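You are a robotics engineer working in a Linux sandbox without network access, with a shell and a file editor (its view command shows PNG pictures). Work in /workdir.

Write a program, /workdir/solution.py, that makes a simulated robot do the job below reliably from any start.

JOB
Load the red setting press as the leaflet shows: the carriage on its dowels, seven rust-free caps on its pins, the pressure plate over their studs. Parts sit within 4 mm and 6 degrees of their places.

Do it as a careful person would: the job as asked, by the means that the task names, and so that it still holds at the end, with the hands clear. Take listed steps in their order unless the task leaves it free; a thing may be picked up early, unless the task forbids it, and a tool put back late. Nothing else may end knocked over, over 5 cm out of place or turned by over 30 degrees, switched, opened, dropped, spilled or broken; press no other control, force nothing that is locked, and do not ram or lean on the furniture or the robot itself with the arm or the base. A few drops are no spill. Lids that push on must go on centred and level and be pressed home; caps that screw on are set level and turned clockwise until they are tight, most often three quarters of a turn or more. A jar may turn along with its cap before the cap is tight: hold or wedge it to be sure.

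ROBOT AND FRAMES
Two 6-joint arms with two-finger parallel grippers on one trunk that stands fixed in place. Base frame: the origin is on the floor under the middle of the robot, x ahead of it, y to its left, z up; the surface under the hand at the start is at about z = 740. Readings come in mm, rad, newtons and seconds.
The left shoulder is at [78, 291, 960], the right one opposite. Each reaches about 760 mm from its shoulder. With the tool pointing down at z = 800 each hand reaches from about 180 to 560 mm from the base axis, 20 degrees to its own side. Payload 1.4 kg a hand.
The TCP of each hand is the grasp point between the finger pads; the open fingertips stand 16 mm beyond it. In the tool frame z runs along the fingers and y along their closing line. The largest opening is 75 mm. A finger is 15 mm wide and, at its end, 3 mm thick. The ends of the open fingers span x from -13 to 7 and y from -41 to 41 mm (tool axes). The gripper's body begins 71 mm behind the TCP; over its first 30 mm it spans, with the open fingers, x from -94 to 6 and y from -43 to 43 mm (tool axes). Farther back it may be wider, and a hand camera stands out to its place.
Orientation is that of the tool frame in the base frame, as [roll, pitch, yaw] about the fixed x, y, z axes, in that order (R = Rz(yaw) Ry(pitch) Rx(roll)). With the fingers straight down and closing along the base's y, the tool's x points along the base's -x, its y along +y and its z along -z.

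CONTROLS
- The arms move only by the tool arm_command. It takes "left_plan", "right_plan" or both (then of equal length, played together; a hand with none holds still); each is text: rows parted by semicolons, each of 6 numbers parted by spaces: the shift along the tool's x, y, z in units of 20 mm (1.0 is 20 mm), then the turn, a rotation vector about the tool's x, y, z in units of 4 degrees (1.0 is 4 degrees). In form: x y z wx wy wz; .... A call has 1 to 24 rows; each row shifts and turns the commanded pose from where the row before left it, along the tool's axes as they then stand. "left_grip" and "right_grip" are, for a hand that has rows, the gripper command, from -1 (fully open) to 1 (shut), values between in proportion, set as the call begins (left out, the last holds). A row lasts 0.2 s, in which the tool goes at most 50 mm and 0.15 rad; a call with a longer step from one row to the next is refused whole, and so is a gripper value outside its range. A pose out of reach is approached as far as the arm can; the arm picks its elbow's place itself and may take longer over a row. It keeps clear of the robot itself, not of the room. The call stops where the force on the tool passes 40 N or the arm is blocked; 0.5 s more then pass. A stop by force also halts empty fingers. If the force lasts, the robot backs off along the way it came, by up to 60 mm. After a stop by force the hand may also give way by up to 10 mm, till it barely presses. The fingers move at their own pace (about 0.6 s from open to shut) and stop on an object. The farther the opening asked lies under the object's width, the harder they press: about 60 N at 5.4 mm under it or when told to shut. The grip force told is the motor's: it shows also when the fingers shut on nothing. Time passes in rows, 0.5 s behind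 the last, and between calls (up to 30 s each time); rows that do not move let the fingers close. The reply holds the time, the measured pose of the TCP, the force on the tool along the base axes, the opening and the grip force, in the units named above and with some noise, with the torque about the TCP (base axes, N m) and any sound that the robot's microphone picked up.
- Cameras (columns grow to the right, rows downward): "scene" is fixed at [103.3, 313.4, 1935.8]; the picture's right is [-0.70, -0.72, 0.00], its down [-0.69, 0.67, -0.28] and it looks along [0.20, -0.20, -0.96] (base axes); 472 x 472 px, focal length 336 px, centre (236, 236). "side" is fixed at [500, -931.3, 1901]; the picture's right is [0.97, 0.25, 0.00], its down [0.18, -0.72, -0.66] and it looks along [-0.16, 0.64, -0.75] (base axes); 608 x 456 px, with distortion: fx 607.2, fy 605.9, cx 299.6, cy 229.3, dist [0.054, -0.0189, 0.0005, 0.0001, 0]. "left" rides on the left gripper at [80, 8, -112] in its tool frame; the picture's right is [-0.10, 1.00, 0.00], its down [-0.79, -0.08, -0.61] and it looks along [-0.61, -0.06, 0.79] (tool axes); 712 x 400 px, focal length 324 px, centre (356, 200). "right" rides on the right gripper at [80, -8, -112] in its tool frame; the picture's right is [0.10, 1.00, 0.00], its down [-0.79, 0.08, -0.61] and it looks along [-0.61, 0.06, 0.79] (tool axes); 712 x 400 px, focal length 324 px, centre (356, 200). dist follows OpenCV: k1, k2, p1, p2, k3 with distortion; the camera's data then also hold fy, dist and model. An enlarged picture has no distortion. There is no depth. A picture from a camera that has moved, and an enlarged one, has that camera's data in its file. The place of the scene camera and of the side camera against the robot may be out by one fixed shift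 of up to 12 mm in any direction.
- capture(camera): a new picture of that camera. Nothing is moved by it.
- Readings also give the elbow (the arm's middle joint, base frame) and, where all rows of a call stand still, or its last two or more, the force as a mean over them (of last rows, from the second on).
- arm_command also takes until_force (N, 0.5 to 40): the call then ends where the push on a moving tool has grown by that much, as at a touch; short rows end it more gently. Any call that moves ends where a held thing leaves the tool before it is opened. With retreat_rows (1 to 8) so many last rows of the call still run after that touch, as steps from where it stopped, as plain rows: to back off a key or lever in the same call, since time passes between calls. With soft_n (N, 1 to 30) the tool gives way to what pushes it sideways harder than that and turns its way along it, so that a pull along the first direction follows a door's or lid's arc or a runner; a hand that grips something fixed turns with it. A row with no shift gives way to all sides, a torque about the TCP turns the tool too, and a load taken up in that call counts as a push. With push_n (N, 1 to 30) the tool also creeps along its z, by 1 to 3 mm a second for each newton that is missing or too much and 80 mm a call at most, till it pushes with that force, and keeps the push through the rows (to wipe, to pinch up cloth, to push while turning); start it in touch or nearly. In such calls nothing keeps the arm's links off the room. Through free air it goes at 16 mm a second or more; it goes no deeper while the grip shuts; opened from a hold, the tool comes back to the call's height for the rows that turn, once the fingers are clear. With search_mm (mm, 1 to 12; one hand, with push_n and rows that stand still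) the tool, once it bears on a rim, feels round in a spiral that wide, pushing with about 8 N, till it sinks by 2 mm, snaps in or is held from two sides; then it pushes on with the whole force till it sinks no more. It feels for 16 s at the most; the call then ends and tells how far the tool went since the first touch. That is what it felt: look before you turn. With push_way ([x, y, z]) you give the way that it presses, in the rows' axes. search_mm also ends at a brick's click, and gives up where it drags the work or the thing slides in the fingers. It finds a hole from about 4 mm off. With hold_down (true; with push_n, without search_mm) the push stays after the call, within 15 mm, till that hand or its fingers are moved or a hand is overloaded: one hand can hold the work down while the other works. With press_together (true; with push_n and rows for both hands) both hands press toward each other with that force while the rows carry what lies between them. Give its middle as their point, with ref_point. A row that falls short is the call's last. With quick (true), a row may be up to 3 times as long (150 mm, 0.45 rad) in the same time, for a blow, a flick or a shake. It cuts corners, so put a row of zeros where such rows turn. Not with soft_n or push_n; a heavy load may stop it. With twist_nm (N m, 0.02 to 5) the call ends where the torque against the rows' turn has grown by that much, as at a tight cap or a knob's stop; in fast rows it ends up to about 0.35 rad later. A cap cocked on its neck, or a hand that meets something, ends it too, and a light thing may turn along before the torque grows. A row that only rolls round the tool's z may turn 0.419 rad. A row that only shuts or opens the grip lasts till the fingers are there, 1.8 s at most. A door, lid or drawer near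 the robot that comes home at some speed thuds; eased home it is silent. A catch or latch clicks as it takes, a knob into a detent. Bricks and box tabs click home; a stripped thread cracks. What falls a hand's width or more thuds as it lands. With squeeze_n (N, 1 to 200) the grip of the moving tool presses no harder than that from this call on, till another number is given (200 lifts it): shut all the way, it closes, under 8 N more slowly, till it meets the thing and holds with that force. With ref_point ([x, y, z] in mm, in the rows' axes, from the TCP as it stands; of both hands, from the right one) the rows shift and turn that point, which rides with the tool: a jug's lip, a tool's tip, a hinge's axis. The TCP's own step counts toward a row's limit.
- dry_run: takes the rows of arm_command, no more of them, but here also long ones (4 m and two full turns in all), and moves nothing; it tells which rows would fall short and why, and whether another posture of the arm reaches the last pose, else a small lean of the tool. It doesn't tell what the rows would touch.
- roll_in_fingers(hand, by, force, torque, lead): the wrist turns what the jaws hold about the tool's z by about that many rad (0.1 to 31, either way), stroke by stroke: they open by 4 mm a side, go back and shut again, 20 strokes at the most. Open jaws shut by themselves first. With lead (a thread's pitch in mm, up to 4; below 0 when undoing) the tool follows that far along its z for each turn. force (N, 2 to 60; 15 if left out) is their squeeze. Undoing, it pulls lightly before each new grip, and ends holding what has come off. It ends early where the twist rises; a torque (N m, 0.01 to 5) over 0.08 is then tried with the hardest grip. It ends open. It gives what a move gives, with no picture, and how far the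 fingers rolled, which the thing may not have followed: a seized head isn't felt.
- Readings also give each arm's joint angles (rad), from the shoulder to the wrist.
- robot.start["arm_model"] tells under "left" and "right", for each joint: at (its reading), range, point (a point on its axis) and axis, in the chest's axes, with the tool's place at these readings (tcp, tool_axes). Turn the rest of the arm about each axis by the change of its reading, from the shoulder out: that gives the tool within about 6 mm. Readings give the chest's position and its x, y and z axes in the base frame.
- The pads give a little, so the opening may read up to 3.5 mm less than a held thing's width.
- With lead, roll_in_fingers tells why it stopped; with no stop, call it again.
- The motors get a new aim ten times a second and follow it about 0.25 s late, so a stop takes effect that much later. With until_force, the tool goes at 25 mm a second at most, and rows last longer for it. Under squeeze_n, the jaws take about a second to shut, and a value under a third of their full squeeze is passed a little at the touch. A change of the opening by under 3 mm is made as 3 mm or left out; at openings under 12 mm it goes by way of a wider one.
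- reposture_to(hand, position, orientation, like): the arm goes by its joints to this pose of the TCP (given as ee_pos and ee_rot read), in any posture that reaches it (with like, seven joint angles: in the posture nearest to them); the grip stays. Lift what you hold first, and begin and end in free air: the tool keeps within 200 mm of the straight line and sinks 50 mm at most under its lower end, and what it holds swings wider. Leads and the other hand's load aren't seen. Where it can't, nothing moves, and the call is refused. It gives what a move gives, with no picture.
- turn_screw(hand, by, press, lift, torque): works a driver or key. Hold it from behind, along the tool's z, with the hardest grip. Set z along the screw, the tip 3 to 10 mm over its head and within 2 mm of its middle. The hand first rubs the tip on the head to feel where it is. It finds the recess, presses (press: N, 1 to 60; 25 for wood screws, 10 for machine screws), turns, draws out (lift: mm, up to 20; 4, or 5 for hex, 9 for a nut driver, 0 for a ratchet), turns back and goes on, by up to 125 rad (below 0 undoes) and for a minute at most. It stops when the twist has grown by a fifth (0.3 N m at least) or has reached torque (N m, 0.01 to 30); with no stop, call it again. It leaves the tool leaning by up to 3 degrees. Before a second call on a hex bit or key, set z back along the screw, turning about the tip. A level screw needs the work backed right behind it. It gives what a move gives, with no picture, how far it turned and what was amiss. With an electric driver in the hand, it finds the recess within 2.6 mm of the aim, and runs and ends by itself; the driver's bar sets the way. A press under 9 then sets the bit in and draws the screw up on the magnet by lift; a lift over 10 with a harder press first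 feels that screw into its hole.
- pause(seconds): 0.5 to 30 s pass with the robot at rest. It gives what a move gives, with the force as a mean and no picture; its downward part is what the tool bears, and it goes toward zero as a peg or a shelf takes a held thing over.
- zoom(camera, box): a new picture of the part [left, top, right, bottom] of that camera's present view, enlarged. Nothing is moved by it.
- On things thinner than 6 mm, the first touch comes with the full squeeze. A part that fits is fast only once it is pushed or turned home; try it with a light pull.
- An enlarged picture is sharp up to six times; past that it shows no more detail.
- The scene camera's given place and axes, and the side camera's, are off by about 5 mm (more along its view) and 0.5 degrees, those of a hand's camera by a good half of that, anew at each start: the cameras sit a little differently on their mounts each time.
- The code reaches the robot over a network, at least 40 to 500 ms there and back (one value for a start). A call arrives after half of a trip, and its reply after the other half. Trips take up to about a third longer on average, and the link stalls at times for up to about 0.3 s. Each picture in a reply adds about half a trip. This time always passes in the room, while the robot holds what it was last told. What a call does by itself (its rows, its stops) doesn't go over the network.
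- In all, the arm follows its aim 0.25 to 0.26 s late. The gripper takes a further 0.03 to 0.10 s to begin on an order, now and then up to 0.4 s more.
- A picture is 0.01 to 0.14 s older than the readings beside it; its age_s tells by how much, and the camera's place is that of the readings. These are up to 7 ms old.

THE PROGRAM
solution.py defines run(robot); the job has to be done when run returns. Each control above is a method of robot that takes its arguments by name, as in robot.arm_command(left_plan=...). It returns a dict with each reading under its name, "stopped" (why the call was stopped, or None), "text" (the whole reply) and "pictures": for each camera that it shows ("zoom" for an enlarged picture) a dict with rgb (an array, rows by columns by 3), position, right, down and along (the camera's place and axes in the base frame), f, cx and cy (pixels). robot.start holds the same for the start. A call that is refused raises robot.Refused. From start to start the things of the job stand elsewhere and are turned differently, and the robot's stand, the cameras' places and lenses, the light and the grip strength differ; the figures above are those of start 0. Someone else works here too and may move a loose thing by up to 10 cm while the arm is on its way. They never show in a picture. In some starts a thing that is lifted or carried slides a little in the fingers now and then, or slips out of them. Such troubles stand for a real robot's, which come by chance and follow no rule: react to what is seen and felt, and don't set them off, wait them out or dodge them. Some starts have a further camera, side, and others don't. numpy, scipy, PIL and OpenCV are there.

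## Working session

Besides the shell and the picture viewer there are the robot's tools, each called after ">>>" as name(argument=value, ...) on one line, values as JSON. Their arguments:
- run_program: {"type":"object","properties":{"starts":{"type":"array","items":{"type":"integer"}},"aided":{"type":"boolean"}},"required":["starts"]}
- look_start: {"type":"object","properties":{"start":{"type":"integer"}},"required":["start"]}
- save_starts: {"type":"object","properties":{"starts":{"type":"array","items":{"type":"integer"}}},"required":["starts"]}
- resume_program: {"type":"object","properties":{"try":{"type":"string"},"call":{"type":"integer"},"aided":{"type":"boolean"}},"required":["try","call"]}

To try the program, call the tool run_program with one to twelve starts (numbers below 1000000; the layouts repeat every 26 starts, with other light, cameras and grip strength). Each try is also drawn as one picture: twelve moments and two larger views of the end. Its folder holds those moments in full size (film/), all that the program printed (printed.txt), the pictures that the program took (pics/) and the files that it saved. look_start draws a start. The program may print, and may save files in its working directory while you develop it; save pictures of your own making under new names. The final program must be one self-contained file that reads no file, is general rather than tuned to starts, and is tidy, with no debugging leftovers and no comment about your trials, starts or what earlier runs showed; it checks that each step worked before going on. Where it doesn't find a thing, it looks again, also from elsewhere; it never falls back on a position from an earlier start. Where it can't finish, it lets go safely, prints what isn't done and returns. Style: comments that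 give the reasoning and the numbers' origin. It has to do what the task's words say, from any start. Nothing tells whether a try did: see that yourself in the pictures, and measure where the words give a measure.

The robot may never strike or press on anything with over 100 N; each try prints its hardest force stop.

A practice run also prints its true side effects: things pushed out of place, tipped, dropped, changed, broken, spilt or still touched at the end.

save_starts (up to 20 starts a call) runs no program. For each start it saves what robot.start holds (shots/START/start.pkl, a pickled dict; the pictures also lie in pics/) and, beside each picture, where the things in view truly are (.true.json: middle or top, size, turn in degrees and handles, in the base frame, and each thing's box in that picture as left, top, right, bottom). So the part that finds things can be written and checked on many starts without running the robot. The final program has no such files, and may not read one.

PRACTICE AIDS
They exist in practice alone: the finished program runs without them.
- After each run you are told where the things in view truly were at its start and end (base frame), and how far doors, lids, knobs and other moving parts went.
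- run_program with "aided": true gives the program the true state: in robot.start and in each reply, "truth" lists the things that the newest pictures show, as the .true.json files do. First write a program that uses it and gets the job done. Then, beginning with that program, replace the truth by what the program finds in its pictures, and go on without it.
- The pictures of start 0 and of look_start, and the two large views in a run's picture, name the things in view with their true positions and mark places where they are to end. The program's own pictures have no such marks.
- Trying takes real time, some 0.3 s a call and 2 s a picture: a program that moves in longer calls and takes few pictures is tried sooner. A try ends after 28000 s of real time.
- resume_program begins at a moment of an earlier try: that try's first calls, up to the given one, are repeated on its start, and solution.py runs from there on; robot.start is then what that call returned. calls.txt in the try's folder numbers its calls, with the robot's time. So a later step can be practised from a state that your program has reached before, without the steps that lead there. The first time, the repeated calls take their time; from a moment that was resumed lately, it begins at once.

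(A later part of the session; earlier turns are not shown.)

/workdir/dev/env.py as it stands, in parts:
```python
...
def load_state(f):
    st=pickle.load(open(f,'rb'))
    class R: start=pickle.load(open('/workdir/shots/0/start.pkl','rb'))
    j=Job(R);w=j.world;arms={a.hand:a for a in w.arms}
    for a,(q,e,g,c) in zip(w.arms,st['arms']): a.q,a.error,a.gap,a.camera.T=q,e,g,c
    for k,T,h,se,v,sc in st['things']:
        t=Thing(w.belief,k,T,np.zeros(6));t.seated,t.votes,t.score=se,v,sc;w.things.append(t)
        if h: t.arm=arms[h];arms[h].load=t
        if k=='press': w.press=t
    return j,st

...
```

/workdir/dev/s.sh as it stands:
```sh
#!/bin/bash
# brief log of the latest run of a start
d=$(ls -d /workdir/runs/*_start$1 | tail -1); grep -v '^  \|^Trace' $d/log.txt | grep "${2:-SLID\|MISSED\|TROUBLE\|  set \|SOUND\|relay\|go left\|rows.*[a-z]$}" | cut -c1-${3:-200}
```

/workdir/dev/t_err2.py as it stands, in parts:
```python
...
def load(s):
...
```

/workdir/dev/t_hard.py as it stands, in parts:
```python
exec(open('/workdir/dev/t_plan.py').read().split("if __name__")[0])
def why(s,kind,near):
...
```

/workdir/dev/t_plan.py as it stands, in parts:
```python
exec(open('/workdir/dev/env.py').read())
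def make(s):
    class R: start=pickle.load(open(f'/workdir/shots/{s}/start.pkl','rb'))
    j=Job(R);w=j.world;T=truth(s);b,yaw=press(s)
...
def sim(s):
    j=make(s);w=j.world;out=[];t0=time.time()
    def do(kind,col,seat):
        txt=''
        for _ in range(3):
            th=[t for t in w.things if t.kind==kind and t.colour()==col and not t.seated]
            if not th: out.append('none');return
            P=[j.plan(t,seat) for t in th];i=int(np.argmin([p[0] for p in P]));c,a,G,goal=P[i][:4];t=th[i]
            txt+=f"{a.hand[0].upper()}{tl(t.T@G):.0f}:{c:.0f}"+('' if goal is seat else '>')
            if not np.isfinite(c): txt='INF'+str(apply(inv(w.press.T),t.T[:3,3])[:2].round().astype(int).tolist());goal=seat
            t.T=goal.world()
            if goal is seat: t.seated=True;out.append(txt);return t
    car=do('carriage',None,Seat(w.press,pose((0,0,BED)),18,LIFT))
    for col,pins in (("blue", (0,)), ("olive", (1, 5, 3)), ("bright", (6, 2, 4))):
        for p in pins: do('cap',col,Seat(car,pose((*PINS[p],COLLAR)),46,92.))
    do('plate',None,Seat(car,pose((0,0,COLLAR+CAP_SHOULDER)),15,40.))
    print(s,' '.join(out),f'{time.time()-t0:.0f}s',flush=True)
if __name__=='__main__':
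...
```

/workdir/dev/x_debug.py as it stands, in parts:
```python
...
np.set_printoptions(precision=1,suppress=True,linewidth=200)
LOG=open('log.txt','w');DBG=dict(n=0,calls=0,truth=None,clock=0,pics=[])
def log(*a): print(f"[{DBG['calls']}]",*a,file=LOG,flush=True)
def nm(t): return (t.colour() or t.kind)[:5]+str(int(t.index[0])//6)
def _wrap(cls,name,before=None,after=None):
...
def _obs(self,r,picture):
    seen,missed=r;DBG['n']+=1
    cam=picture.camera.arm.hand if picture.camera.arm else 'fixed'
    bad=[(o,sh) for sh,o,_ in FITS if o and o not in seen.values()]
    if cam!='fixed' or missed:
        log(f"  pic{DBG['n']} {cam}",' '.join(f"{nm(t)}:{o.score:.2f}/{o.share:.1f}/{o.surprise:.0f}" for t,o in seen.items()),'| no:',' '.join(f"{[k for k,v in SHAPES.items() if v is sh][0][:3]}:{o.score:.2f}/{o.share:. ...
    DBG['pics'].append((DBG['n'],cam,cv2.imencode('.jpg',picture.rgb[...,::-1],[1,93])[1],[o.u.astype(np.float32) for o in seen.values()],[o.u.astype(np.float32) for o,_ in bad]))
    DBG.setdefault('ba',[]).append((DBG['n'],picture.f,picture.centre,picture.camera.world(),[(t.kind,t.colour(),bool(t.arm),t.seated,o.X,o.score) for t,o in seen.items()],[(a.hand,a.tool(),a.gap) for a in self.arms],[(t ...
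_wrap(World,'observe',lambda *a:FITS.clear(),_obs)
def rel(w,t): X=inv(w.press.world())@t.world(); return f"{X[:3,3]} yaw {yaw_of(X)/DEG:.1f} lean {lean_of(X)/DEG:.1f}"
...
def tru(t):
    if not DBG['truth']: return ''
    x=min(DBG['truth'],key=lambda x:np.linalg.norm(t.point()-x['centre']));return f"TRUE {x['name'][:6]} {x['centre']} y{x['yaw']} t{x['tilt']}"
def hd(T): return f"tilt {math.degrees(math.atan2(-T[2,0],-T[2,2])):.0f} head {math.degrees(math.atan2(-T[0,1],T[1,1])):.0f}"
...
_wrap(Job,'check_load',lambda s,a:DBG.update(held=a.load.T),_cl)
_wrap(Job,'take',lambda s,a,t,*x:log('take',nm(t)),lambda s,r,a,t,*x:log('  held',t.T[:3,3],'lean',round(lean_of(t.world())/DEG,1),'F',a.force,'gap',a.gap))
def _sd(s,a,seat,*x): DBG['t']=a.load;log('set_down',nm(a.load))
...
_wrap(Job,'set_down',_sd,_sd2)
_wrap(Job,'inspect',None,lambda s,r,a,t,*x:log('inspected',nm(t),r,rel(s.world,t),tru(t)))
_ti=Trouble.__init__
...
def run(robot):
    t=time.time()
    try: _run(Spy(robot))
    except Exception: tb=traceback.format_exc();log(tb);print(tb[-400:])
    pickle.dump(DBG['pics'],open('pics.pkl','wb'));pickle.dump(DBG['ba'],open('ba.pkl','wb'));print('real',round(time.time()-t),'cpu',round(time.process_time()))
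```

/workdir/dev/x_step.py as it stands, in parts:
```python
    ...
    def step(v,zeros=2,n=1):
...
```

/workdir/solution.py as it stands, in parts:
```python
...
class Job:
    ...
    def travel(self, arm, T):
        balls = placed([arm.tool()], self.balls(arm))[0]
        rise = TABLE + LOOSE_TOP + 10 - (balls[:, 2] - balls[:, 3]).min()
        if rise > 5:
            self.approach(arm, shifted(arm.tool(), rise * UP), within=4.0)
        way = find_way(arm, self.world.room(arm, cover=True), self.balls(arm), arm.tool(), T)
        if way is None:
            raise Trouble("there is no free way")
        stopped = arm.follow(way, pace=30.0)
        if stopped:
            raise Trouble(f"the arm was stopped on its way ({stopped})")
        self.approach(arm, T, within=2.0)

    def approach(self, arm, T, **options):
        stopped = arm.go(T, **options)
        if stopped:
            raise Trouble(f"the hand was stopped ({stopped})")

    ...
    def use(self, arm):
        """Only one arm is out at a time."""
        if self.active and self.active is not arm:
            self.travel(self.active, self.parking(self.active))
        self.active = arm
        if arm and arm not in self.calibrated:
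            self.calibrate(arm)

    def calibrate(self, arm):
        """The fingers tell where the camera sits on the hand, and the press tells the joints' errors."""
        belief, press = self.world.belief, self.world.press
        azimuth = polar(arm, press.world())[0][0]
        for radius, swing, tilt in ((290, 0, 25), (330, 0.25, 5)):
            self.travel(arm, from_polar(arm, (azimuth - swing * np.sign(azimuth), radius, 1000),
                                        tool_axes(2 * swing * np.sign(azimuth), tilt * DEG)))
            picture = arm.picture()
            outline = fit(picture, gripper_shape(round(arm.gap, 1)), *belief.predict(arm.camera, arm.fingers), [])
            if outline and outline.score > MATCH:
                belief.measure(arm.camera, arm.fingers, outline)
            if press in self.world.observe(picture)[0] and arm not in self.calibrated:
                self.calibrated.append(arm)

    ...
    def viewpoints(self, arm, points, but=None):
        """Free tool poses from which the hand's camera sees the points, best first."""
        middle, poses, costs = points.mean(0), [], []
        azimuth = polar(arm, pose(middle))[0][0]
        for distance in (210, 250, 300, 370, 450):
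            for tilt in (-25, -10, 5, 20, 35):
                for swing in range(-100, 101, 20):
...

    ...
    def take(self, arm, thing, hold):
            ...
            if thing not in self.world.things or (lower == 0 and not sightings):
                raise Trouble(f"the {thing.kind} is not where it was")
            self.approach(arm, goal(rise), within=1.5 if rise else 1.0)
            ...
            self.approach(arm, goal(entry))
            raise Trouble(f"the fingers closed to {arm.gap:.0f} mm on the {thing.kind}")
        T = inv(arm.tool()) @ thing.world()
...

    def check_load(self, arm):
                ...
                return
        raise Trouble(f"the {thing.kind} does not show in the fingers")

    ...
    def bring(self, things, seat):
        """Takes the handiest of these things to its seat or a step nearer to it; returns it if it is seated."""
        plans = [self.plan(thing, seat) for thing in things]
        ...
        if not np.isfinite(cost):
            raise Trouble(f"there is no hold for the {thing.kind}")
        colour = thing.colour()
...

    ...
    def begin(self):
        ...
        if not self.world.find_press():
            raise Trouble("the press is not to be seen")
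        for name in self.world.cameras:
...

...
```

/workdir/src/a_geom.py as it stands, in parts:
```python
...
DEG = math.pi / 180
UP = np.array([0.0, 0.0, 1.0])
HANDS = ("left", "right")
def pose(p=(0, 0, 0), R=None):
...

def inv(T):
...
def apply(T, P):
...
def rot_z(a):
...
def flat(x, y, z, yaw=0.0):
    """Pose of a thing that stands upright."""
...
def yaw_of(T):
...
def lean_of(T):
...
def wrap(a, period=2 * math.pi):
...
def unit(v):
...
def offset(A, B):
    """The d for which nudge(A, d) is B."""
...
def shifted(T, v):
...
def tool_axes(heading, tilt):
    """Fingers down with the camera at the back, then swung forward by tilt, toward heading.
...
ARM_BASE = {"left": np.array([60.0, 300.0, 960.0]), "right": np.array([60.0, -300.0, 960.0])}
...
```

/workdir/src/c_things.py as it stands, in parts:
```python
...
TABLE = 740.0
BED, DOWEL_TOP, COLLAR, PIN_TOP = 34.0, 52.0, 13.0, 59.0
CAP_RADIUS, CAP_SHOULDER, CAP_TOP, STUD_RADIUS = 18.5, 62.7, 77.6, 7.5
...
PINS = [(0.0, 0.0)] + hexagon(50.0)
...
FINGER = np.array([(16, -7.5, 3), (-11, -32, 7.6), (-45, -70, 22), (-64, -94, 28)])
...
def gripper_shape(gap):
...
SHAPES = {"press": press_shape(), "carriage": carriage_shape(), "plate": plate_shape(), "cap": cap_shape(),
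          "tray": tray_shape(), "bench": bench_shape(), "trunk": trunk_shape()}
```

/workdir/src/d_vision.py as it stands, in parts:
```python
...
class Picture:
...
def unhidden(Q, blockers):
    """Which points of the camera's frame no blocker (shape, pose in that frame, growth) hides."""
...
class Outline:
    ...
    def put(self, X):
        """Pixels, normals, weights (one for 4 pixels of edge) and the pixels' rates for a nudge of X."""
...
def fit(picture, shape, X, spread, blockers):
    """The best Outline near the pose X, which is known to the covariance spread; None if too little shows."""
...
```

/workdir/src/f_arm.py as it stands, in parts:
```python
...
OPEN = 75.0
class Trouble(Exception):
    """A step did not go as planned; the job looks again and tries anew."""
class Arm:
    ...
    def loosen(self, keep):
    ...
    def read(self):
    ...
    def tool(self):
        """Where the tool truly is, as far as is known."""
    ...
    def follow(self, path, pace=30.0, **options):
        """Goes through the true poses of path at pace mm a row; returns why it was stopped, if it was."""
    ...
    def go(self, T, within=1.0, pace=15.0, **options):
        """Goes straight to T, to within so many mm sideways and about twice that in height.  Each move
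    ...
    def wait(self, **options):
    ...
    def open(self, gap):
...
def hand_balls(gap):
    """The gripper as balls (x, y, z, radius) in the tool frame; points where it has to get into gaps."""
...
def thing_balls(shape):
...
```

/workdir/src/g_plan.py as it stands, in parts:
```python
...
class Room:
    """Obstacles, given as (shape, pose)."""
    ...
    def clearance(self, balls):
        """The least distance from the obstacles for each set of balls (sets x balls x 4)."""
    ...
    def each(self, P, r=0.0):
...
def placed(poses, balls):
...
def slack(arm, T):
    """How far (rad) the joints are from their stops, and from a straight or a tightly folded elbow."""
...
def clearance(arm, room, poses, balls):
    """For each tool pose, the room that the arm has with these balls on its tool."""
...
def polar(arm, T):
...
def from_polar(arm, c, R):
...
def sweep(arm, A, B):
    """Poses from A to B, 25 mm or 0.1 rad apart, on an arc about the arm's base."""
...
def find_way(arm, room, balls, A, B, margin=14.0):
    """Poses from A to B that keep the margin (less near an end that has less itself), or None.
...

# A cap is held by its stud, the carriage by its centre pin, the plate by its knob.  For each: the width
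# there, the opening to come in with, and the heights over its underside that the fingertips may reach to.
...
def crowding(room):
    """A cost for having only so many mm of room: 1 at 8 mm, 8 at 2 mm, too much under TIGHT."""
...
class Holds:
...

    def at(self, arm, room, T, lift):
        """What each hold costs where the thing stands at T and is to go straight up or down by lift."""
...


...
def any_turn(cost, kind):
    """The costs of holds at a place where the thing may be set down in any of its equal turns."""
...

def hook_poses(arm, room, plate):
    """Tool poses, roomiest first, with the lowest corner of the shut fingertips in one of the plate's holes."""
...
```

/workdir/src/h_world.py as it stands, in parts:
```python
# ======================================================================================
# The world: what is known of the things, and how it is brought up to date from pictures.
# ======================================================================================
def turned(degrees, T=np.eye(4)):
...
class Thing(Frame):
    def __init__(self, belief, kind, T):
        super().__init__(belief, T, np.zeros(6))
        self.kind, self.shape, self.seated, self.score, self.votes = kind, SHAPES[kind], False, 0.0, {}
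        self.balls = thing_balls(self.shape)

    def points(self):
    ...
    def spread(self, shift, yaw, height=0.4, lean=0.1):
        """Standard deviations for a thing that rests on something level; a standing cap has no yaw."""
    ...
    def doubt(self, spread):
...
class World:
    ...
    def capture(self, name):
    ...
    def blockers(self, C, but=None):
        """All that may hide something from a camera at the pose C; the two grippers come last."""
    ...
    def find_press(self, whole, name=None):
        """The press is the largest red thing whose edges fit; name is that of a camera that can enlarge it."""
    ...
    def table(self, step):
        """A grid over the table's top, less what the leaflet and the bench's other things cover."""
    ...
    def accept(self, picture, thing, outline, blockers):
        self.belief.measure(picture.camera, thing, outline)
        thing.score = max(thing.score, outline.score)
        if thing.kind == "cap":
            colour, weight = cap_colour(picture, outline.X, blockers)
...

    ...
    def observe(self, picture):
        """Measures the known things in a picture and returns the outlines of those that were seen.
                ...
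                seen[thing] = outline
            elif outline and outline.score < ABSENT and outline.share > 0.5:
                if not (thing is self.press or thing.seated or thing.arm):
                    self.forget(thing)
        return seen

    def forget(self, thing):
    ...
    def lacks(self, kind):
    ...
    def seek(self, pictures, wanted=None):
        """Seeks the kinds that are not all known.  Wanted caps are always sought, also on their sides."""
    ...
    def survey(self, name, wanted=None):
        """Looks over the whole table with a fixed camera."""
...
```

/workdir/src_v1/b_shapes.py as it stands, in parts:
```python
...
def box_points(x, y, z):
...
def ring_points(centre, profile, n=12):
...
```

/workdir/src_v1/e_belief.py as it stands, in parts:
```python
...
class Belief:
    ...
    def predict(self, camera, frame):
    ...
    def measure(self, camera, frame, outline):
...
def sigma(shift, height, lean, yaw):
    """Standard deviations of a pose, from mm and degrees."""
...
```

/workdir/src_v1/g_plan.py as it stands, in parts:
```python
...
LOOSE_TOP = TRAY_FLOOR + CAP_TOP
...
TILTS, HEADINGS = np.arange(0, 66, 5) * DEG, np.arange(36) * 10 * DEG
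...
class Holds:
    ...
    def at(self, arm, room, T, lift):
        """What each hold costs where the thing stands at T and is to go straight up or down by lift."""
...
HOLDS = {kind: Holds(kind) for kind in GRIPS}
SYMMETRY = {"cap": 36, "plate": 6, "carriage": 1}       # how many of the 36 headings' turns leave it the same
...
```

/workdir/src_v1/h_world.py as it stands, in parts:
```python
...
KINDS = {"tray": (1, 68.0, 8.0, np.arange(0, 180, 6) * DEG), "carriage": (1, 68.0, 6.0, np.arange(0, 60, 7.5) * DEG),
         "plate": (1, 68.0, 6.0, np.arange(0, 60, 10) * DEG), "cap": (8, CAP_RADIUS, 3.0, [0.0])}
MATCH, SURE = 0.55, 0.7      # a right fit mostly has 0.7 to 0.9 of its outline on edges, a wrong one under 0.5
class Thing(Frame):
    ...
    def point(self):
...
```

```bash
cd /workdir && cat > src/i_job.py <<'EOF'


# ======================================================================================
# Getting about and looking round.
# ======================================================================================
PARKED = 135 * DEG        # swung back this far, an arm neither hides the table nor is in the other's way


class Scout:
    def __init__(self, robot):
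        self.world, self.active, self.calibrated = World(robot), None, []

    def balls(self, arm):
        balls = hand_balls(arm.gap)
        return np.vstack([balls, placed([arm.load.T], arm.load.balls)[0]]) if arm.load else balls

    def approach(self, arm, T, **options):
        stopped = arm.go(T, **options)
        if stopped:
            raise Trouble(f"the hand was stopped ({stopped})")

    def rise(self, arm, by):
        self.approach(arm, shifted(arm.tool(), by * UP), within=3.0)

    def travel(self, arm, T):
        """Goes to T above all loose things, since any of them may have been moved meanwhile."""
        balls = placed([arm.tool()], self.balls(arm))[0]
        low = TABLE + LOOSE_TOP + 10 - (balls[:, 2] - balls[:, 3]).min()
        if low > 5:
            self.rise(arm, low)
        way = find_way(arm, self.world.room(arm, cover=True), self.balls(arm), arm.tool(), T)
        if way is None:
            raise Trouble("there is no free way")
        stopped = arm.follow(way, pace=30.0)
        if stopped:
            raise Trouble(f"the arm was stopped on its way ({stopped})")
        self.approach(arm, T, within=2.0)

    def drawn_in(self, arm, azimuth=None):
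        """So high and so near to its base, the hand can swing all round; without an azimuth it is parked."""
        azimuth = PARKED * np.sign(ARM_BASE[arm.hand][1]) if azimuth is None else azimuth
        return from_polar(arm, (azimuth, 240, 1000), tool_axes(0, 10 * DEG))

    def swing(self, arm, azimuth=None):
        first = self.drawn_in(arm, polar(arm, arm.tool())[0][0])
        stopped = arm.follow(sweep(arm, arm.tool(), first) + sweep(arm, first, self.drawn_in(arm, azimuth)), pace=40.0)
        if stopped:
            raise Trouble(f"the arm was stopped on its way ({stopped})")

    def begin(self):
        """Clears the fixed cameras' view, then finds the press and what stands round it."""
        world = self.world
        for arm in world.arms:
            self.swing(arm)
        if not any(world.find_press(world.capture(name), name) for name in world.cameras):
            for arm in world.arms:
                for azimuth in (-45, 0, 45):
                    if not world.press:
                        self.swing(arm, azimuth * DEG)
                        world.find_press(arm.picture())
                self.swing(arm)
        if not world.press:
            raise Trouble("the press is not to be seen")
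        for name in world.cameras:
            if any(world.lacks(kind) for kind in KINDS):
                world.survey(name)

    def use(self, arm):
        """Only one arm is out at a time."""
        if self.active and self.active is not arm:
            self.travel(self.active, self.drawn_in(self.active))
        self.active = arm
        if arm and arm not in self.calibrated:
            self.calibrate(arm)

    def calibrate(self, arm):
        """The fingers tell where the camera sits on the hand, and the press tells the joints' errors."""
        belief, press, sightings = self.world.belief, self.world.press, 0
        azimuth = polar(arm, press.world())[0][0]
        for radius, swing, tilt in ((290, 0, 25), (330, 0.25, 5), (260, -0.15, 15), (310, 0.1, 35)):
            swing *= np.sign(azimuth)
            self.travel(arm, from_polar(arm, (azimuth - swing, radius, 1000), tool_axes(2 * swing, tilt * DEG)))
            picture = arm.picture()
            outline = fit(picture, gripper_shape(round(arm.gap, 1)), *belief.predict(arm.camera, arm.fingers), [])
            if outline and outline.score > MATCH:
                belief.measure(arm.camera, arm.fingers, outline)
            sightings += press in self.world.observe(picture)
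            if sightings == 2:
                self.calibrated.append(arm)
                return
        raise Trouble(f"the {arm.hand} hand's camera does not show the press")

    def look(self, arm, wanted=None):
        """Measures what the hand's camera shows, and keeps an eye out for what is missing."""
        picture = arm.picture()
        seen = self.world.observe(picture)
        self.world.seek([picture], wanted)
        return seen

    def viewpoints(self, arm, points, but=None):
        """Free tool poses from which the hand's camera sees the points, best first."""
        middle, poses, costs = points.mean(0), [], []
        azimuth = polar(arm, pose(middle))[0][0]
        for distance, tilt, swing in itertools.product((210, 250, 300, 370, 450), range(-25, 51, 15),
                                                       range(-100, 101, 20)):
            R = tool_axes(azimuth + swing * DEG, tilt * DEG)
            # 22 degrees ahead of the tool's z lies the part of the picture that the fingers leave free.
            sight = R @ (-math.sin(22 * DEG), 0, math.cos(22 * DEG))
            T = pose(middle - distance * sight - R @ arm.camera.T[:3, 3], R)
            if slack(arm, T) > 0.1:
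                poses.append(T)
                costs.append(distance / 100 + abs(swing) / 80 + abs(tilt - 15) / 40)
        if not poses:
            return []
        room, ranked = clearance(arm, self.world.room(arm, cover=True), poses, self.balls(arm)), []
        for T, cost, free in zip(poses, costs, room):
            if free > 14:
                C = T @ arm.camera.T
                shown = unhidden(apply(inv(C), points), self.world.blockers(C, but)[:-2]).mean()
                ranked.append((cost + 6 * (1 - shown), T))
        return [T for _, T in sorted(ranked, key=lambda r: r[0])]

    def inspect(self, arm, thing):
        """Has a hand's camera measure a thing from close by, from up to three sides."""
        self.use(arm)
        views = self.viewpoints(arm, thing.points()[::5], thing)
        for _ in range(3):
            if not views or thing not in self.world.things:
                break
            self.travel(arm, views[0])
            if thing in self.look(arm):
                return True
            views = [T for T in views if np.linalg.norm((T @ arm.camera.T - arm.camera.world())[:3, 3]) > 90]
        return False

    def find(self, kind, colour):
        """The loose things of a kind and colour.  If none is known, the hand looks where one has vanished,
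        then the fixed cameras look again, then the hands go over the table, first where the scene camera
        cannot see."""
        world = self.world
        known = lambda: [t for t in world.things if t.kind == kind and t.colour() == colour and not t.seated]
        for place in [place for lost, place in world.lost[::-1] if lost == kind][:2]:
            if self.active and not known():
                for T in self.viewpoints(self.active, place + ring_points((0, 0), [(90, 30)]))[:1]:
                    self.travel(self.active, T)
                    self.look(self.active, kind)
        for name in world.cameras:
            if not known():
                self.use(None)
                world.survey(name, kind)
        places = world.free(kind, world.table(25.0)) + 30 * UP
        C = world.cameras["scene"].world()
        reach = np.array([np.linalg.norm(places[:, :2] - base[:2], axis=1) for base in ARM_BASE.values()])
        urgency = 1000 * ~unhidden(apply(inv(C), places), world.blockers(C)) - reach.min(0)
        left = reach.min(0) < 800
        while not known() and left.any():
            i = np.flatnonzero(left)[urgency[left].argmax()]
            arm, apart = world.arms[reach[:, i].argmin()], np.linalg.norm(places - places[i], axis=1)
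            views = self.viewpoints(arm, places[left & (apart < 90)])
            left &= apart > (30 if views else 90)
            if views:
                self.use(arm)
                self.travel(arm, views[0])
                self.look(arm, kind)
                C = arm.camera.world()
                Q = apply(inv(C), places)
                left &= ~(unhidden(Q, world.blockers(C)) & (np.abs(Q[:, :2]) < Q[:, 2:] * (0.85, 0.45)).all(1)
                          & (Q[:, 2] < 400))
        return known()


# ======================================================================================
# The job.
# ======================================================================================
LIFT = 100.0        # takes a thing's underside over all loose things
TOUCH = 15.0        # N; a push that grows by this much on the way down is more than the joints' friction


class Seat:
    """Where a thing is to go: a pose on another thing, how far above it their parts begin to overlap,
    and from how high it has to come straight down."""

    def __init__(self, base, T, depth=0.0, lift=LIFT):
        self.base, self.T, self.depth, self.lift = base, T, depth, lift

    def world(self):
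        return self.base.world() @ self.T

    def holds(self, thing, above=0.0):
        """The job allows 4 mm and 6 degrees; a quarter of that is left for the error of measuring."""
        X = inv(self.world()) @ thing.world()
        yaw = 0 if thing.kind == "cap" else wrap(yaw_of(X), 2 * math.pi / SYMMETRY[thing.kind])
        return (np.linalg.norm(X[:2, 3]) < 3 and abs(X[2, 3] - above) < 3.5
                and max(lean_of(X), abs(yaw)) < 4.5 * DEG)


class Job(Scout):
    # ---------------------------------------------------------------- planning a transfer
    def plan(self, thing, seat):
        """The cost, the arm and the hold to take a thing with, and where to: its seat, or a free spot
        from which another hold or the other arm gets it there."""
        holds, arms = HOLDS[thing.kind], self.world.arms
        rooms = [self.world.room(arm, thing) for arm in arms]
        costs = lambda T, lift: [holds.at(arm, room, T, lift) for arm, room in zip(arms, rooms)]
        take = np.array(costs(thing.world(), LIFT)) + holds.cost
        leave = np.array([any_turn(cost, thing.kind) for cost in costs(seat.world(), seat.lift)])
        total, goal = take + leave, seat
        if total.min() > 14 and np.isfinite(take).any():
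            for spot in self.spots(thing):
                there = np.array(costs(spot.world(), LIFT))
                for k in range(36 // SYMMETRY[thing.kind]):
                    rolled = np.roll(there, -k, 3)
                    both = (take + np.array([any_turn(cost, thing.kind) for cost in rolled])
                            + (rolled + holds.cost + leave).min() + 5)
                    if both.min() < total.min():
                        total, goal = both, Seat(spot.base, spot.T @ flat(0, 0, 0, HEADINGS[k]))
        i, j = divmod(int(total.argmin()), len(holds.poses))
        return total.min(), arms[i], holds.poses[j], goal

    def spots(self, thing):
        """Free spots on the table, well apart: within easy reach of both arms, or of one, far and near."""
        world, half = self.world, KINDS[thing.kind][1]
        places = world.table(15.0)
        others = Room([(t.shape, t.world()) for t in world.things if t is not thing and not t.arm]
                      + [(SHAPES["trunk"], flat(0, 0, -60))])
        depth = apply(inv(world.press.world()), places)[:, 0]
        places = places[(depth > -216 + half) & (depth < 180 - half) & (others.each(places + 4 * UP, half) > 22)]
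        spots = []
        for arms, easy in [((0, 1), 380)] * 4 + [((i,), easy) for i in (0, 1) for easy in (260, 400, 520)]:
            if len(places):
                reach = np.array([np.linalg.norm(places[:, :2] - ARM_BASE[HANDS[i]][:2], axis=1) for i in arms])
                best = places[np.abs(reach - easy).max(0).argmin()]
                spots.append(Seat(world.press, inv(world.press.world()) @ flat(*best)))
                places = places[np.linalg.norm(places - best, axis=1) > 60]
        return spots

    def best_turn(self, arm, seat, count):
        """The cost and the turn, of so many, that suit best for setting down the load as it is held now."""
        thing, room = arm.load, self.world.room(arm)
        balls, options = HOLDS[thing.kind].balls, []
        for Z in turned(np.arange(count) * 360 / count):
            poses = [shifted(seat.world() @ Z @ inv(thing.T), rise * UP) for rise in np.linspace(0, seat.lift, 3)]
            ease = min(slack(arm, T) for T in poses)
            if ease > 0:
                options.append((crowding(clearance(arm, room, poses, balls).min() + 1) + 4 * math.exp(-ease / 0.15), Z))
        return min(options, key=lambda option: option[0], default=(np.inf, None))

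    # ---------------------------------------------------------------- taking
    def descend(self, arm, thing, hold, balls):
        """Brings the tool to a pose in a thing's frame from above, aiming anew from each picture."""
        goal = lambda rise: shifted(thing.world() @ hold, rise * UP)
        there, tips = placed([goal(0)], balls)[0], apply(goal(0), (6, 0, 16))[2]
        over = thing.points()[:, 2].max() + 8 - tips
        entry = max(TABLE + LOOSE_TOP + 10 - (there[:, 2] - there[:, 3]).min(), over + 4)
        self.travel(arm, goal(entry))
        seen = False
        for rise in [entry] + [over] * bool(over < entry - 20) + [0.0]:
            if rise == 0 and not seen:
                raise Trouble(f"the {thing.kind} does not show before the fingers")
            self.approach(arm, goal(rise), within=2.0, until_force=TOUCH)
            seen |= thing in self.look(arm)
            if thing not in self.world.things:
                raise Trouble(f"the {thing.kind} is not where it was")
            if clearance(arm, self.world.room(arm, thing), [goal(0)], balls)[0] < -1:
                raise Trouble(f"something has come too near to the {thing.kind}")
            self.approach(arm, goal(rise), within=1.5 if rise else 1.0)

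    def take(self, arm, thing, hold):
        holds = HOLDS[thing.kind]
        arm.open(holds.opening)
        self.descend(arm, thing, hold, holds.balls)
        arm.open(0)
        if not holds.gripped(arm.gap):
            raise Trouble(f"the fingers closed to {arm.gap:.0f} mm on the {thing.kind}")
        T = inv(arm.tool()) @ thing.world()
        T[1, 3] -= (T[:3, 3] + holds.floor * T[:3, 2])[1]        # the fingers centre it
        thing.put(T, sigma(1.5, 1.5, 1.5, 1.5), arm)
        arm.load, thing.seated = thing, False
        arm.loosen(0.0)
        self.rise(arm, LIFT)
        self.check_load(arm)

    def check_load(self, arm):
        """Measures how the load sits in the fingers, where it may have slid."""
        thing = arm.load
        thing.doubt(sigma(0.3, 0.3, 0.3, 0.3))
        if not HOLDS[thing.kind].gripped(arm.gap):
            raise Trouble(f"the {thing.kind} has slipped out")
        if thing not in self.look(arm):
            raise Trouble(f"the {thing.kind} does not show in the fingers")

    def draw_near(self, plate):
        """A plate that no hold reaches is hooked by a hole and slid over the table to where one does."""
        world, holds = self.world, HOLDS["plate"]
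        arms = sorted(world.arms, key=lambda arm: polar(arm, plate.world())[0][1])
        for arm in arms:
            room = world.room(arm, plate)
            if not hook_poses(arm, room, plate.world()):
                continue
            if not self.inspect(arm, plate):
                raise Trouble("the plate is not where it was")
            options = []
            for hook in hook_poses(arm, room, plate.world())[:1]:
                for way in ring_points((0, 0), [(1, 0)], 24):
                    for length in (60, 90, 120, 150):
                        # Drawn by a hole, the plate swings round till its middle trails 50 mm behind that.
                        path = [shifted(hook, s * way) for s in np.arange(5, length + 1, 5)]
                        middles = [plate.world()[:3, 3]]
                        for T in path:
                            tip = np.r_[apply(T, (0, 0, 16))[:2], TABLE]
                            middles.append(tip + 50 * unit(middles[-1] - tip))
                        if (min(slack(arm, T) for T in path) < 0.03 or clearance(arm, room, path, HOOK).min() < 0
                                or room.each(np.array(middles) + (68 + 8) * 0 + 4 * UP).min() < 0):
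                            break
        raise Trouble("there is no hold for the plate")

    # ---------------------------------------------------------------- setting down
    def lower(self, arm, seat, goal):
        """Lowers the load to 1.5 mm over its seat, aiming anew from each picture; False if it catches."""
        for rise in [seat.depth + 6] + [10.0] * (seat.depth > 30) + [1.5]:
            if arm.go(goal(rise), within=2.0, until_force=TOUCH):
                return False
            for _ in range(3):
                self.check_load(arm)
                miss = offset(arm.tool(), goal(rise))
                if rise < seat.depth and np.linalg.norm(miss * (1, 1, 0.5, 40, 40, 40)) > 4:
                    return False        # it has been pushed round in the fingers
                # The dowels and the studs leave 2 mm of play; the pins' cones guide a cap.
                self.approach(arm, goal(rise), within=0.55 if seat.depth and rise < 30 else 1.5)
                if np.linalg.norm(miss[:2]) < 1.5:
                    break
        return True

    def set_down(self, arm, seat):
        thing = arm.load
        for attempt in range(3):
            cost, Z = self.best_turn(arm, seat, SYMMETRY[thing.kind])
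            if not np.isfinite(cost):
                raise Trouble(f"the {thing.kind} cannot be set down there as it is held")
            goal = lambda rise: shifted(seat.world() @ Z @ inv(thing.T), rise * UP)
            self.travel(arm, goal(seat.lift))
            self.check_load(arm)
            if np.linalg.norm(offset(arm.tool(), goal(seat.lift))[:3]) > 5 and attempt < 2:
                continue        # it has slid, so the hand's room has to be checked again
            if self.lower(arm, seat, goal):
                return self.release(arm)
            if seat.depth and attempt:
                # Aiming by sight has failed before: feel for the way in, with a light push.
                arm.wait(push_n=8, search_mm=4, push_way=[float(v) for v in -arm.tool()[2, :3]])
            self.check_load(arm)
            if seat.holds(thing):
                return self.release(arm)
            self.rise(arm, (goal(seat.lift) - arm.tool())[2, 3])
        raise Trouble(f"the {thing.kind} does not go onto its seat")

    def release(self, arm):
        thing, T = arm.load, arm.load.world()
        arm.open(HOLDS[thing.kind].opening)
        thing.put(T, thing.spread(1.5, 1.5, 1.5, 1), None)
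        arm.load, thing.seated = None, thing.middle()[2] > TABLE + 45
        arm.loosen(0.0)
        self.look(arm)
        self.rise(arm, thing.points()[:, 2].max() + 25 - apply(arm.tool(), (6, 0, 16))[2])

    def let_go(self):
        """Frees the hand after a failed step.  What it still holds is stood on a free spot, by touch."""
        arm = self.active
        if not arm:
            return
        thing = arm.load
        if thing:
            arm.wait()
            if arm.gap > 5:
                options = [(*self.best_turn(arm, spot, 36), spot) for spot in self.spots(thing)]
                cost, Z, spot = min(options, key=lambda option: option[0], default=(np.inf, None, None))
                if not np.isfinite(cost):
                    raise Trouble(f"there is no spot for the {thing.kind}")
                goal = lambda rise: shifted(spot.world() @ Z @ inv(thing.T), rise * UP)
                self.travel(arm, goal(LIFT))
                self.look(arm)
                arm.follow([goal(-6)], pace=10.0, until_force=TOUCH / 2)
                return self.release(arm)
            self.world.forget(thing)
            arm.load = None
        if arm.gap < OPEN - 10 and arm.gripping:
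            arm.open(max(arm.gap + 9, HOLDS["cap"].opening))

    # ---------------------------------------------------------------- the steps
    def bring(self, things, seat):
        """Takes the handiest of these things to its seat or a step nearer to it; returns it if it is seated."""
        plans = [self.plan(thing, seat) for thing in things]
        i = int(np.argmin([plan[0] + 30 * max(0, SURE - thing.score) for plan, thing in zip(plans, things)]))
        thing, (cost, arm, _, _) = things[i], plans[i]
        colour = thing.colour()
        if not np.isfinite(cost):
            arm = min(self.world.arms, key=lambda arm: polar(arm, thing.world())[0][1])
        if not self.inspect(arm, thing):
            if thing in self.world.things:
                self.world.forget(thing)
            raise Trouble(f"the {thing.kind} is not where it was")
        if thing.colour() != colour:
            return None
        cost, arm, hold, goal = self.plan(thing, seat)
        if not np.isfinite(cost):
            if thing.kind != "plate":
                raise Trouble(f"there is no hold for the {thing.kind}")
            return self.draw_near(thing)
        self.use(arm)
        self.take(arm, thing, hold)
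        self.set_down(arm, goal)
        return thing if goal is seat else None

    def put_on(self, kind, colour, seat):
        """Puts a thing on its seat and sees that it sits there; whatever fails is looked at and tried anew."""
        thing, reason = None, "it would not sit right"
        for _ in range(14):
            try:
                self.let_go()
                if not thing:
                    things = self.find(kind, colour)
                    if not things:
                        reason = "none is to be seen"
                        break
                    thing = self.bring(things, seat)
                if thing:
                    seen = self.inspect(self.active, thing)
                    if seen and seat.holds(thing):
                        return thing
                    thing.seated, thing = False, None
            except Trouble as trouble:
                reason = str(trouble)
        raise Trouble(reason)

    def run(self):
        self.begin()
        world = self.world
        carriage = self.put_on("carriage", None, Seat(world.press, pose((0, 0, BED)), DOWEL_TOP - BED, LIFT))
        for colour, pins in (("blue", (0,)), ("olive", (1, 5, 3)), ("bright", (6, 2, 4))):
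            for pin in pins:
                self.put_on("cap", colour, Seat(carriage, pose((*PINS[pin], COLLAR)), PIN_TOP - COLLAR, 92.0))
        self.put_on("plate", None, Seat(carriage, pose((0, 0, COLLAR + CAP_SHOULDER)), CAP_TOP - CAP_SHOULDER, 40.0))
        self.use(None)


def run(robot):
    Job(robot).run()
EOF
```

```text
(no output)
```

```bash
cd /workdir && python3 - <<'EOF'
p='src/g_plan.py';s=open(p).read()
a=s.index('def hook_poses')
s=s[:a]+'''HOOK = hand_balls(0)[hand_balls(0)[:, 2] < -10]       # the shut gripper, less the tips that go into a hole


def best_hook(arm, room, plate):
    """The roomiest tool pose with the lowest corner of the shut fingertips in a hole of the plate, and its room.
    That corner goes to 1.5 mm over the table, which leaves 5 mm of the hole's wall to pull on."""
    poses, tip = [], np.array(box_points((FINGER[0, 1], 6), (-3, 3), (16,)))
    azimuth, holes = polar(arm, plate)[0][0], apply(plate, np.c_[PINS[1:], np.full(6, 1.5)])
    for swing, tilt, roll in itertools.product(range(-60, 61, 5), range(20, 56, 2), range(-30, 31, 10)):
        R = tool_axes(azimuth + swing * DEG, tilt * DEG) @ rot_z(roll * DEG)
        corner = min(tip @ R.T, key=lambda p: p[2])
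        poses += [T for T in (pose(hole - corner, R) for hole in holes) if slack(arm, T) > 0.05]
    free = [c for i in range(0, len(poses), 500) for c in clearance(arm, room, poses[i:i + 500], HOOK)]
    return max(zip(free, poses), key=lambda option: option[0], default=(-np.inf, None))


def slides(arm, room, plate, hook):
    """Straight pulls from a hook that keep arm and plate clear: the tool's last pose, and the plate's."""
    for way in ring_points((0, 0), [(1, 0)], 24):
        middle = plate[:3, 3]
        for length in range(10, 181, 10):
            T = shifted(hook, length * way)
            tip = np.r_[apply(T, (0, 0, 16))[:2], middle[2]]
            if (tip - middle) @ way < 15:
                break                                    # that would be a push, which goes astray
            middle = tip + 50 * unit(middle - tip)       # the plate trails behind its hole
            rim = ring_points(middle, [(68 + 6, middle[2] + 10)])
            if (slack(arm, T) < 0.03 or clearance(arm, room, [T], HOOK)[0] < 0 or room.each(rim).min() < 0
                    or room.each(rim - 20 * UP).max() > 0):
                break
            if length % 30 == 0:
                yield T, pose(middle, plate[:3, :3])
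'''
s=s.replace('''    def at(self, arm, room, T, lift):''','''    def gripped(self, gap):
        """The pads give by up to 3.5 mm, and the stud has a groove."""
        return -5.5 < gap - self.width < 2.5

    def at(self, arm, room, T, lift):''')
open(p,'w').write(s)

p='src/h_world.py';s=open(p).read()
s=s.replace('''        self.kind, self.shape, self.seated, self.score, self.votes = kind, SHAPES[kind], False, 0.0, {}
        self.balls = thing_balls(self.shape)
''','''        self.kind, self.shape, self.balls = kind, SHAPES[kind], thing_balls(SHAPES[kind])
        self.seated = self.missed = False
        self.score, self.votes, self.tried = 0.0, {}, []        # its best fit, its colours, holds that failed
''')
s=s.replace('''        thing.score = max(thing.score, outline.score)
''','''        thing.score, thing.missed = max(thing.score, outline.score), False
''')
s=s.replace('''outline.share > 0.5:
                if not''','''outline.share > 0.5:
                thing.missed = True
                if not''')
open(p,'w').write(s)

p='src/i_job.py';s=open(p).read()
a=s.index('    def draw_near');b=s.index('    # ---------------------------------------------------------------- setting down')
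s=s[:a]+'''    def draw_near(self, plate):
        """A plate that no hold reaches is hooked by a hole and slid over the table to where one does."""
        world, holds = self.world, HOLDS["plate"]
        rooms = {arm: world.room(arm, plate) for arm in world.arms}
        arm = max(world.arms, key=lambda arm: best_hook(arm, rooms[arm], plate.world())[0])
        if not self.inspect(arm, plate):
            raise Trouble("the plate is not where it was")
        rooms = {arm: world.room(arm, plate) for arm in world.arms}
        free, hook = best_hook(arm, rooms[arm], plate.world())
        pulls = list(slides(arm, rooms[arm], plate.world(), hook)) if free > 0 else []
        if not pulls:
            raise Trouble("the plate is out of reach")
        # The slide is not exact, so it goes to where there are many good holds.
        merits = [sum(np.exp(-(holds.at(a, rooms[a], P, LIFT) + holds.cost) / 5).sum() for a in rooms) for _, P in pulls]
        end, P = pulls[int(np.argmax(merits))]
        pull = (end - hook)[:3, 3]
        arm.open(0)
        self.descend(arm, plate, inv(plate.world()) @ hook, HOOK)
        plate.T = P
        world.forget(plate)
        arm.follow([shifted(arm.tool(), pull)], pace=5.0, until_force=25)
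        arm.follow([shifted(arm.tool(), -5 * unit(pull))])       # off the hole's wall
        self.rise(arm, LIFT)

'''+s[b:]
a=s.index('    def release(');
s=s[:a]+'''    def release(self, arm, seat):
        thing, T = arm.load, arm.load.world()
        arm.open(HOLDS[thing.kind].opening)
        thing.put(T if seat.depth else flat(*T[:2, 3], TABLE, yaw_of(T)), thing.spread(1.5, 1.5, 1.5, 1))
        arm.load, seat.thing, thing.seated, thing.tried = None, thing, seat.depth > 0, []
        arm.loosen(0.0)
        self.look(arm)
        self.rise(arm, thing.points()[:, 2].max() + 25 - apply(arm.tool(), (6, 0, 16))[2])

    def let_go(self):
        """Empties the hand after a failed step.  What it still holds is stood on a free spot, by touch."""
        arm = self.active
        if not (arm and arm.load):
            return
        thing = arm.load
        arm.wait()
        if arm.gap < 5:
            self.world.forget(thing)
            arm.load = None
            return
        options = [(*self.best_turn(arm, spot, 36), spot) for spot in self.spots(thing)]
        cost, Z, spot = min(options, key=lambda option: option[0], default=(np.inf, None, None))
        if not np.isfinite(cost):
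            raise Trouble(f"there is no spot to put the {thing.kind} down")
        goal = lambda rise: shifted(spot.world() @ Z @ inv(thing.T), rise * UP)
        self.travel(arm, goal(LIFT))
        self.look(arm)
        arm.follow([goal(-4)], pace=5.0, until_force=TOUCH)
        self.release(arm, spot)

    # ---------------------------------------------------------------- the steps
    def bring(self, things, seat):
        """Takes the handiest of these things to its seat, or a step nearer to it."""
        plans = [self.plan(thing, seat) for thing in things]
        i = int(np.argmin([plan[0] + 30 * max(0, SURE - thing.score) for plan, thing in zip(plans, things)]))
        thing, colour, (cost, arm, _, _) = things[i], things[i].colour(), plans[i]
        if not np.isfinite(cost):
            arm = min(self.world.arms, key=lambda arm: polar(arm, thing.world())[0][1])
        if not self.inspect(arm, thing):
            if thing in self.world.things and not thing.seated:
                self.world.forget(thing)
            raise Trouble(f"the {thing.kind} is not where it was")
        if thing.colour() != colour:
            raise Trouble("from close by the cap has another colour")
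        cost, arm, hold, goal = self.plan(thing, seat)
        if not np.isfinite(cost):
            if thing.kind != "plate" or thing.seated:
                raise Trouble(f"there is no hold for the {thing.kind}")
            return self.draw_near(thing)
        thing.tried.append((arm, thing.world() @ hold))
        self.use(arm)
        self.take(arm, thing, hold)
        seat.thing = None
        self.check_load(arm)
        self.set_down(arm, goal)

    def fill(self, seat, kind, colour=None):
        """Puts a thing on a seat and sees that it sits there; whatever fails is looked at and tried anew."""
        reason = f"the {kind} does not sit right"
        for _ in range(16):
            try:
                self.let_go()
                if seat.thing and not self.inspect(self.active, seat.thing):
                    self.world.forget(seat.thing)
                    seat.thing = None
                if seat.thing and seat.holds(seat.thing):
                    return
                things = [seat.thing] if seat.thing else self.find(kind, colour)
                if not things:
                    reason = f"no such {kind} is to be seen"
                    break
                self.bring(things, seat)
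            except Trouble as trouble:
                reason = str(trouble)
        raise Trouble(reason)

    def load_press(self, todo):
        """The leaflet's steps in their order; each is struck off todo when it is done."""
        self.begin()
        bed = Seat(self.world.press, pose((0, 0, BED)), DOWEL_TOP - BED)
        self.fill(bed, "carriage")
        todo.pop(0)
        carriage, pins = bed.thing, {}
        for pin, colour in CAPS:
            # From 92 mm up, a cap passes over those that are seated.
            pins[pin] = Seat(carriage, pose((*PINS[pin], COLLAR)), PIN_TOP - COLLAR, 92.0)
            self.fill(pins[pin], "cap", colour)
            todo.pop(0)
        for pin, colour in CAPS:
            if pins[pin].thing.missed or not pins[pin].holds(pins[pin].thing):
                self.fill(pins[pin], "cap", colour)
        # The caps have play on their pins, so the plate is aimed at their studs as they stand.
        ring = np.array(PINS[1:])
        studs = np.array([apply(inv(carriage.world()) @ pins[pin].thing.world(), CAP_TOP * UP) for pin in range(1, 7)])
        yaw = (ring[:, 0] * studs[:, 1] - ring[:, 1] * studs[:, 0]).sum() / (ring ** 2).sum()
        self.fill(Seat(carriage, flat(*studs.mean(0)[:2], COLLAR + CAP_SHOULDER, yaw), CAP_TOP - CAP_SHOULDER, 40.0),
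                  "plate")
        todo.pop(0)


# The leaflet: blue in the middle, then olive on the front pin and every other one, then bright between them.
CAPS = [(0, "blue"), (1, "olive"), (5, "olive"), (3, "olive"), (6, "bright"), (2, "bright"), (4, "bright")]


def run(robot):
    job = Job(robot)
    todo = ["the carriage"] + [f"the {colour} cap of pin {pin}" for pin, colour in CAPS] + ["the pressure plate"]
    try:
        job.load_press(todo)
    except Trouble as trouble:
        print(f"Stopped: {trouble}. Not in place: {', '.join(todo)}.")
    try:
        job.let_go()
        job.use(None)
    except Trouble as trouble:
        print(f"The {job.active.hand} hand is not parked: {trouble}.")
    if not todo:
        print("The press is loaded.")
'''
s=s.replace('return self.release(arm)','return self.release(arm, seat)')
s=s.replace('''        self.base, self.T, self.depth, self.lift = base, T, depth, lift
''','''        self.base, self.T, self.depth, self.lift, self.thing = base, T, depth, lift, None
''')
s=s.replace('def holds(self, thing, above=0.0):','def holds(self, thing):').replace('abs(X[2, 3] - above) < 3.5','abs(X[2, 3]) < 3')
s=s.replace('''        if not holds.gripped(arm.gap):
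            raise Trouble(f"the fingers closed to {arm.gap:.0f} mm on the {thing.kind}")
''','''        if not holds.gripped(arm.gap):
            arm.open(min(OPEN, max(holds.opening, arm.gap + 9)))
            raise Trouble(f"the fingers did not close on the {thing.kind} as they should")
''')
s=s.replace('''        arm.loosen(0.0)
        self.rise(arm, LIFT)
        self.check_load(arm)
''','''        arm.loosen(0.0)
''')
s=s.replace('''        seat.thing = None
        self.check_load(arm)
''','''        seat.thing = None
        self.rise(arm, LIFT)
        self.check_load(arm)
''')
s=s.replace('''        take = np.array(costs(thing.world(), LIFT)) + holds.cost
''','''        take = np.array(costs(thing.world(), LIFT)) + holds.cost
        for arm, T in thing.tried:
            # A hold that has failed, and those within 25 degrees of it, give way to others.
            alike = np.einsum("nij,ij->n", (thing.world() @ holds.poses)[:, :3, :3], T[:3, :3]) > 1 + 2 * math.cos(25 * DEG)
            take[arms.index(arm)] += 6 * alike.reshape(holds.size)
''')
open(p,'w').write(s)

p='dev/x_debug.py';s=open(p).read()
s=s.replace('seen,missed=r;DBG','seen=r;missed=[t for t in DBG["before"] if t not in self.things];DBG')
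s=s.replace("lambda *a:FITS.clear(),_obs","lambda s,*a:(FITS.clear(),DBG.update(before=list(s.things))),_obs")
s=s.replace("bad=[(o,sh) for sh,o,_ in FITS if o and o not in seen.values()]","bad=[(o,sh) for sh,o,X in FITS if o and not any(t.shape is sh and np.linalg.norm((k.X-X)[:3,3])<25 for t,k in seen.items())]")
s=s.replace("t.point()","t.middle()")
s=s.replace("_wrap(Job,'inspect'","_wrap(Scout,'inspect'")
s=s.replace("_wrap(Job,'take',lambda s,a,t,*x:log('take',nm(t)),lambda s,r,a,t,*x:log('  held',t.T[:3,3],'lean',round(lean_of(t.world())/DEG,1),'F',a.force,'gap',a.gap))","_wrap(Job,'take',lambda s,a,t,*x:log('take',nm(t)))\n_wrap(Job,'draw_near',lambda s,t:log('DRAW',nm(t)))\n_wrap(Job,'lower',None,lambda s,r,*a:r or log('CAUGHT'))")
s=s.replace("DBG=dict(n=0,","DBG=dict(ba=[],n=0,")
s=s.replace("print('real',","import resource;print('MB',resource.getrusage(0).ru_maxrss//1024,'real',")
open(p,'w').write(s)
p='dev/t_plan.py';s=open(p).read()
s=s.replace(",np.zeros(6))",")")
open(p,'w').write(s)
p='dev/env.py';s=open(p).read()
s=s.replace("Thing(w.belief,k,T,np.zeros(6))","Thing(w.belief,k,T)")
open(p,'w').write(s)
EOF
sed -i 's/SLID\\|MISSED/SLID\\|DRAW\\|CAUGHT\\|MISSED/' dev/s.sh
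cat > /tmp/t.py <<'EOF'
exec(open('/workdir/dev/t_plan.py').read().split("if __name__")[0])
j=make(17);w=j.world;t=[t for t in w.things if t.kind=='plate'][0];H=HOLDS['plate']
rooms={a:w.room(a,t) for a in w.arms}
for a in w.arms:
    t0=time.time();f,h=best_hook(a,rooms[a],t.T);print(a.hand,f,time.time()-t0)
    if f>0:
        print(h,slack(a,h))
        R=[(sum(np.exp(-(H.at(b,rooms[b],P,LIFT)+H.cost)/5).sum() for b in rooms),(T-h)[:2,3],apply(inv(w.press.T),P[:3,3])[:2]) for T,P in slides(a,rooms[a],t.T,h)]
        print(len(R),*sorted(R,key=lambda r:-r[0])[:6],time.time()-t0,sep='\n')
EOF
python3 /tmp/t.py
cat > dev/t_press.py <<'EOF'
exec(open('/workdir/dev/env.py').read())
# the press from whole start pictures (arms in the way), all cameras
for s in map(int,sys.argv[1:]):
    class R: start=pickle.load(open(f'/workdir/shots/{s}/start.pkl','rb'))
    out=[];b,yaw=press(s)
    for name,d in R.start['pictures'].items():
        w=World(R);cam=w.cameras.get(name) or w.arms[HANDS.index(name)].camera;t0=time.time()
        ok=w.find_press(Picture(d,cam))
        out.append(f"{name}:"+(f"{np.linalg.norm(w.press.T[:2,3]-b):.0f}mm/{(yaw_of(w.press.T)-yaw)/DEG:.0f}/{w.press.score:.2f}" if ok else '-')+f" {time.time()-t0:.0f}s")
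    print(s,*out,flush=True)
EOF
timeout 400 python3 dev/t_press.py 0 1 2 3 7 16
```

```text
left -inf 0.683319091796875
right 0.583939805359023 1.237961769104004
[[ -0.61   0.32   0.73 680.12]
 [  0.21   0.95  -0.24 -98.96]
 [ -0.77   0.    -0.64 756.38]
 [  0.     0.     0.     1.  ]] 0.18570052740548298
2
(np.float64(0.16873586381250233), array([-42.43,  42.43]), array([ 54.21, 264.16]))
(np.float64(0.0), array([-21.21,  21.21]), array([ 80.45, 273.48]))
1.5146872997283936
0 scene:1mm/0/0.74 2s right:11mm/1/0.79 7s left:6mm/-3/0.79 7s side:17mm/-0/0.93 2s
1 scene:12mm/0/0.80 2s right:- 18s left:- 16s side:5mm/-0/0.93 2s
2 scene:6mm/-0/0.80 2s right:- 15s left:8mm/2/0.76 7s side:15mm/0/0.63 2s
3 scene:5mm/1/0.67 2s right:- 19s left:- 19s side:12mm/-0/0.93 3s
7 scene:3mm/-0/0.93 2s right:- 19s left:- 15s side:- 8s
16 scene:11mm/0/0.91 2s right:- 19s left:- 18s side:12mm/0/0.87 3s
```

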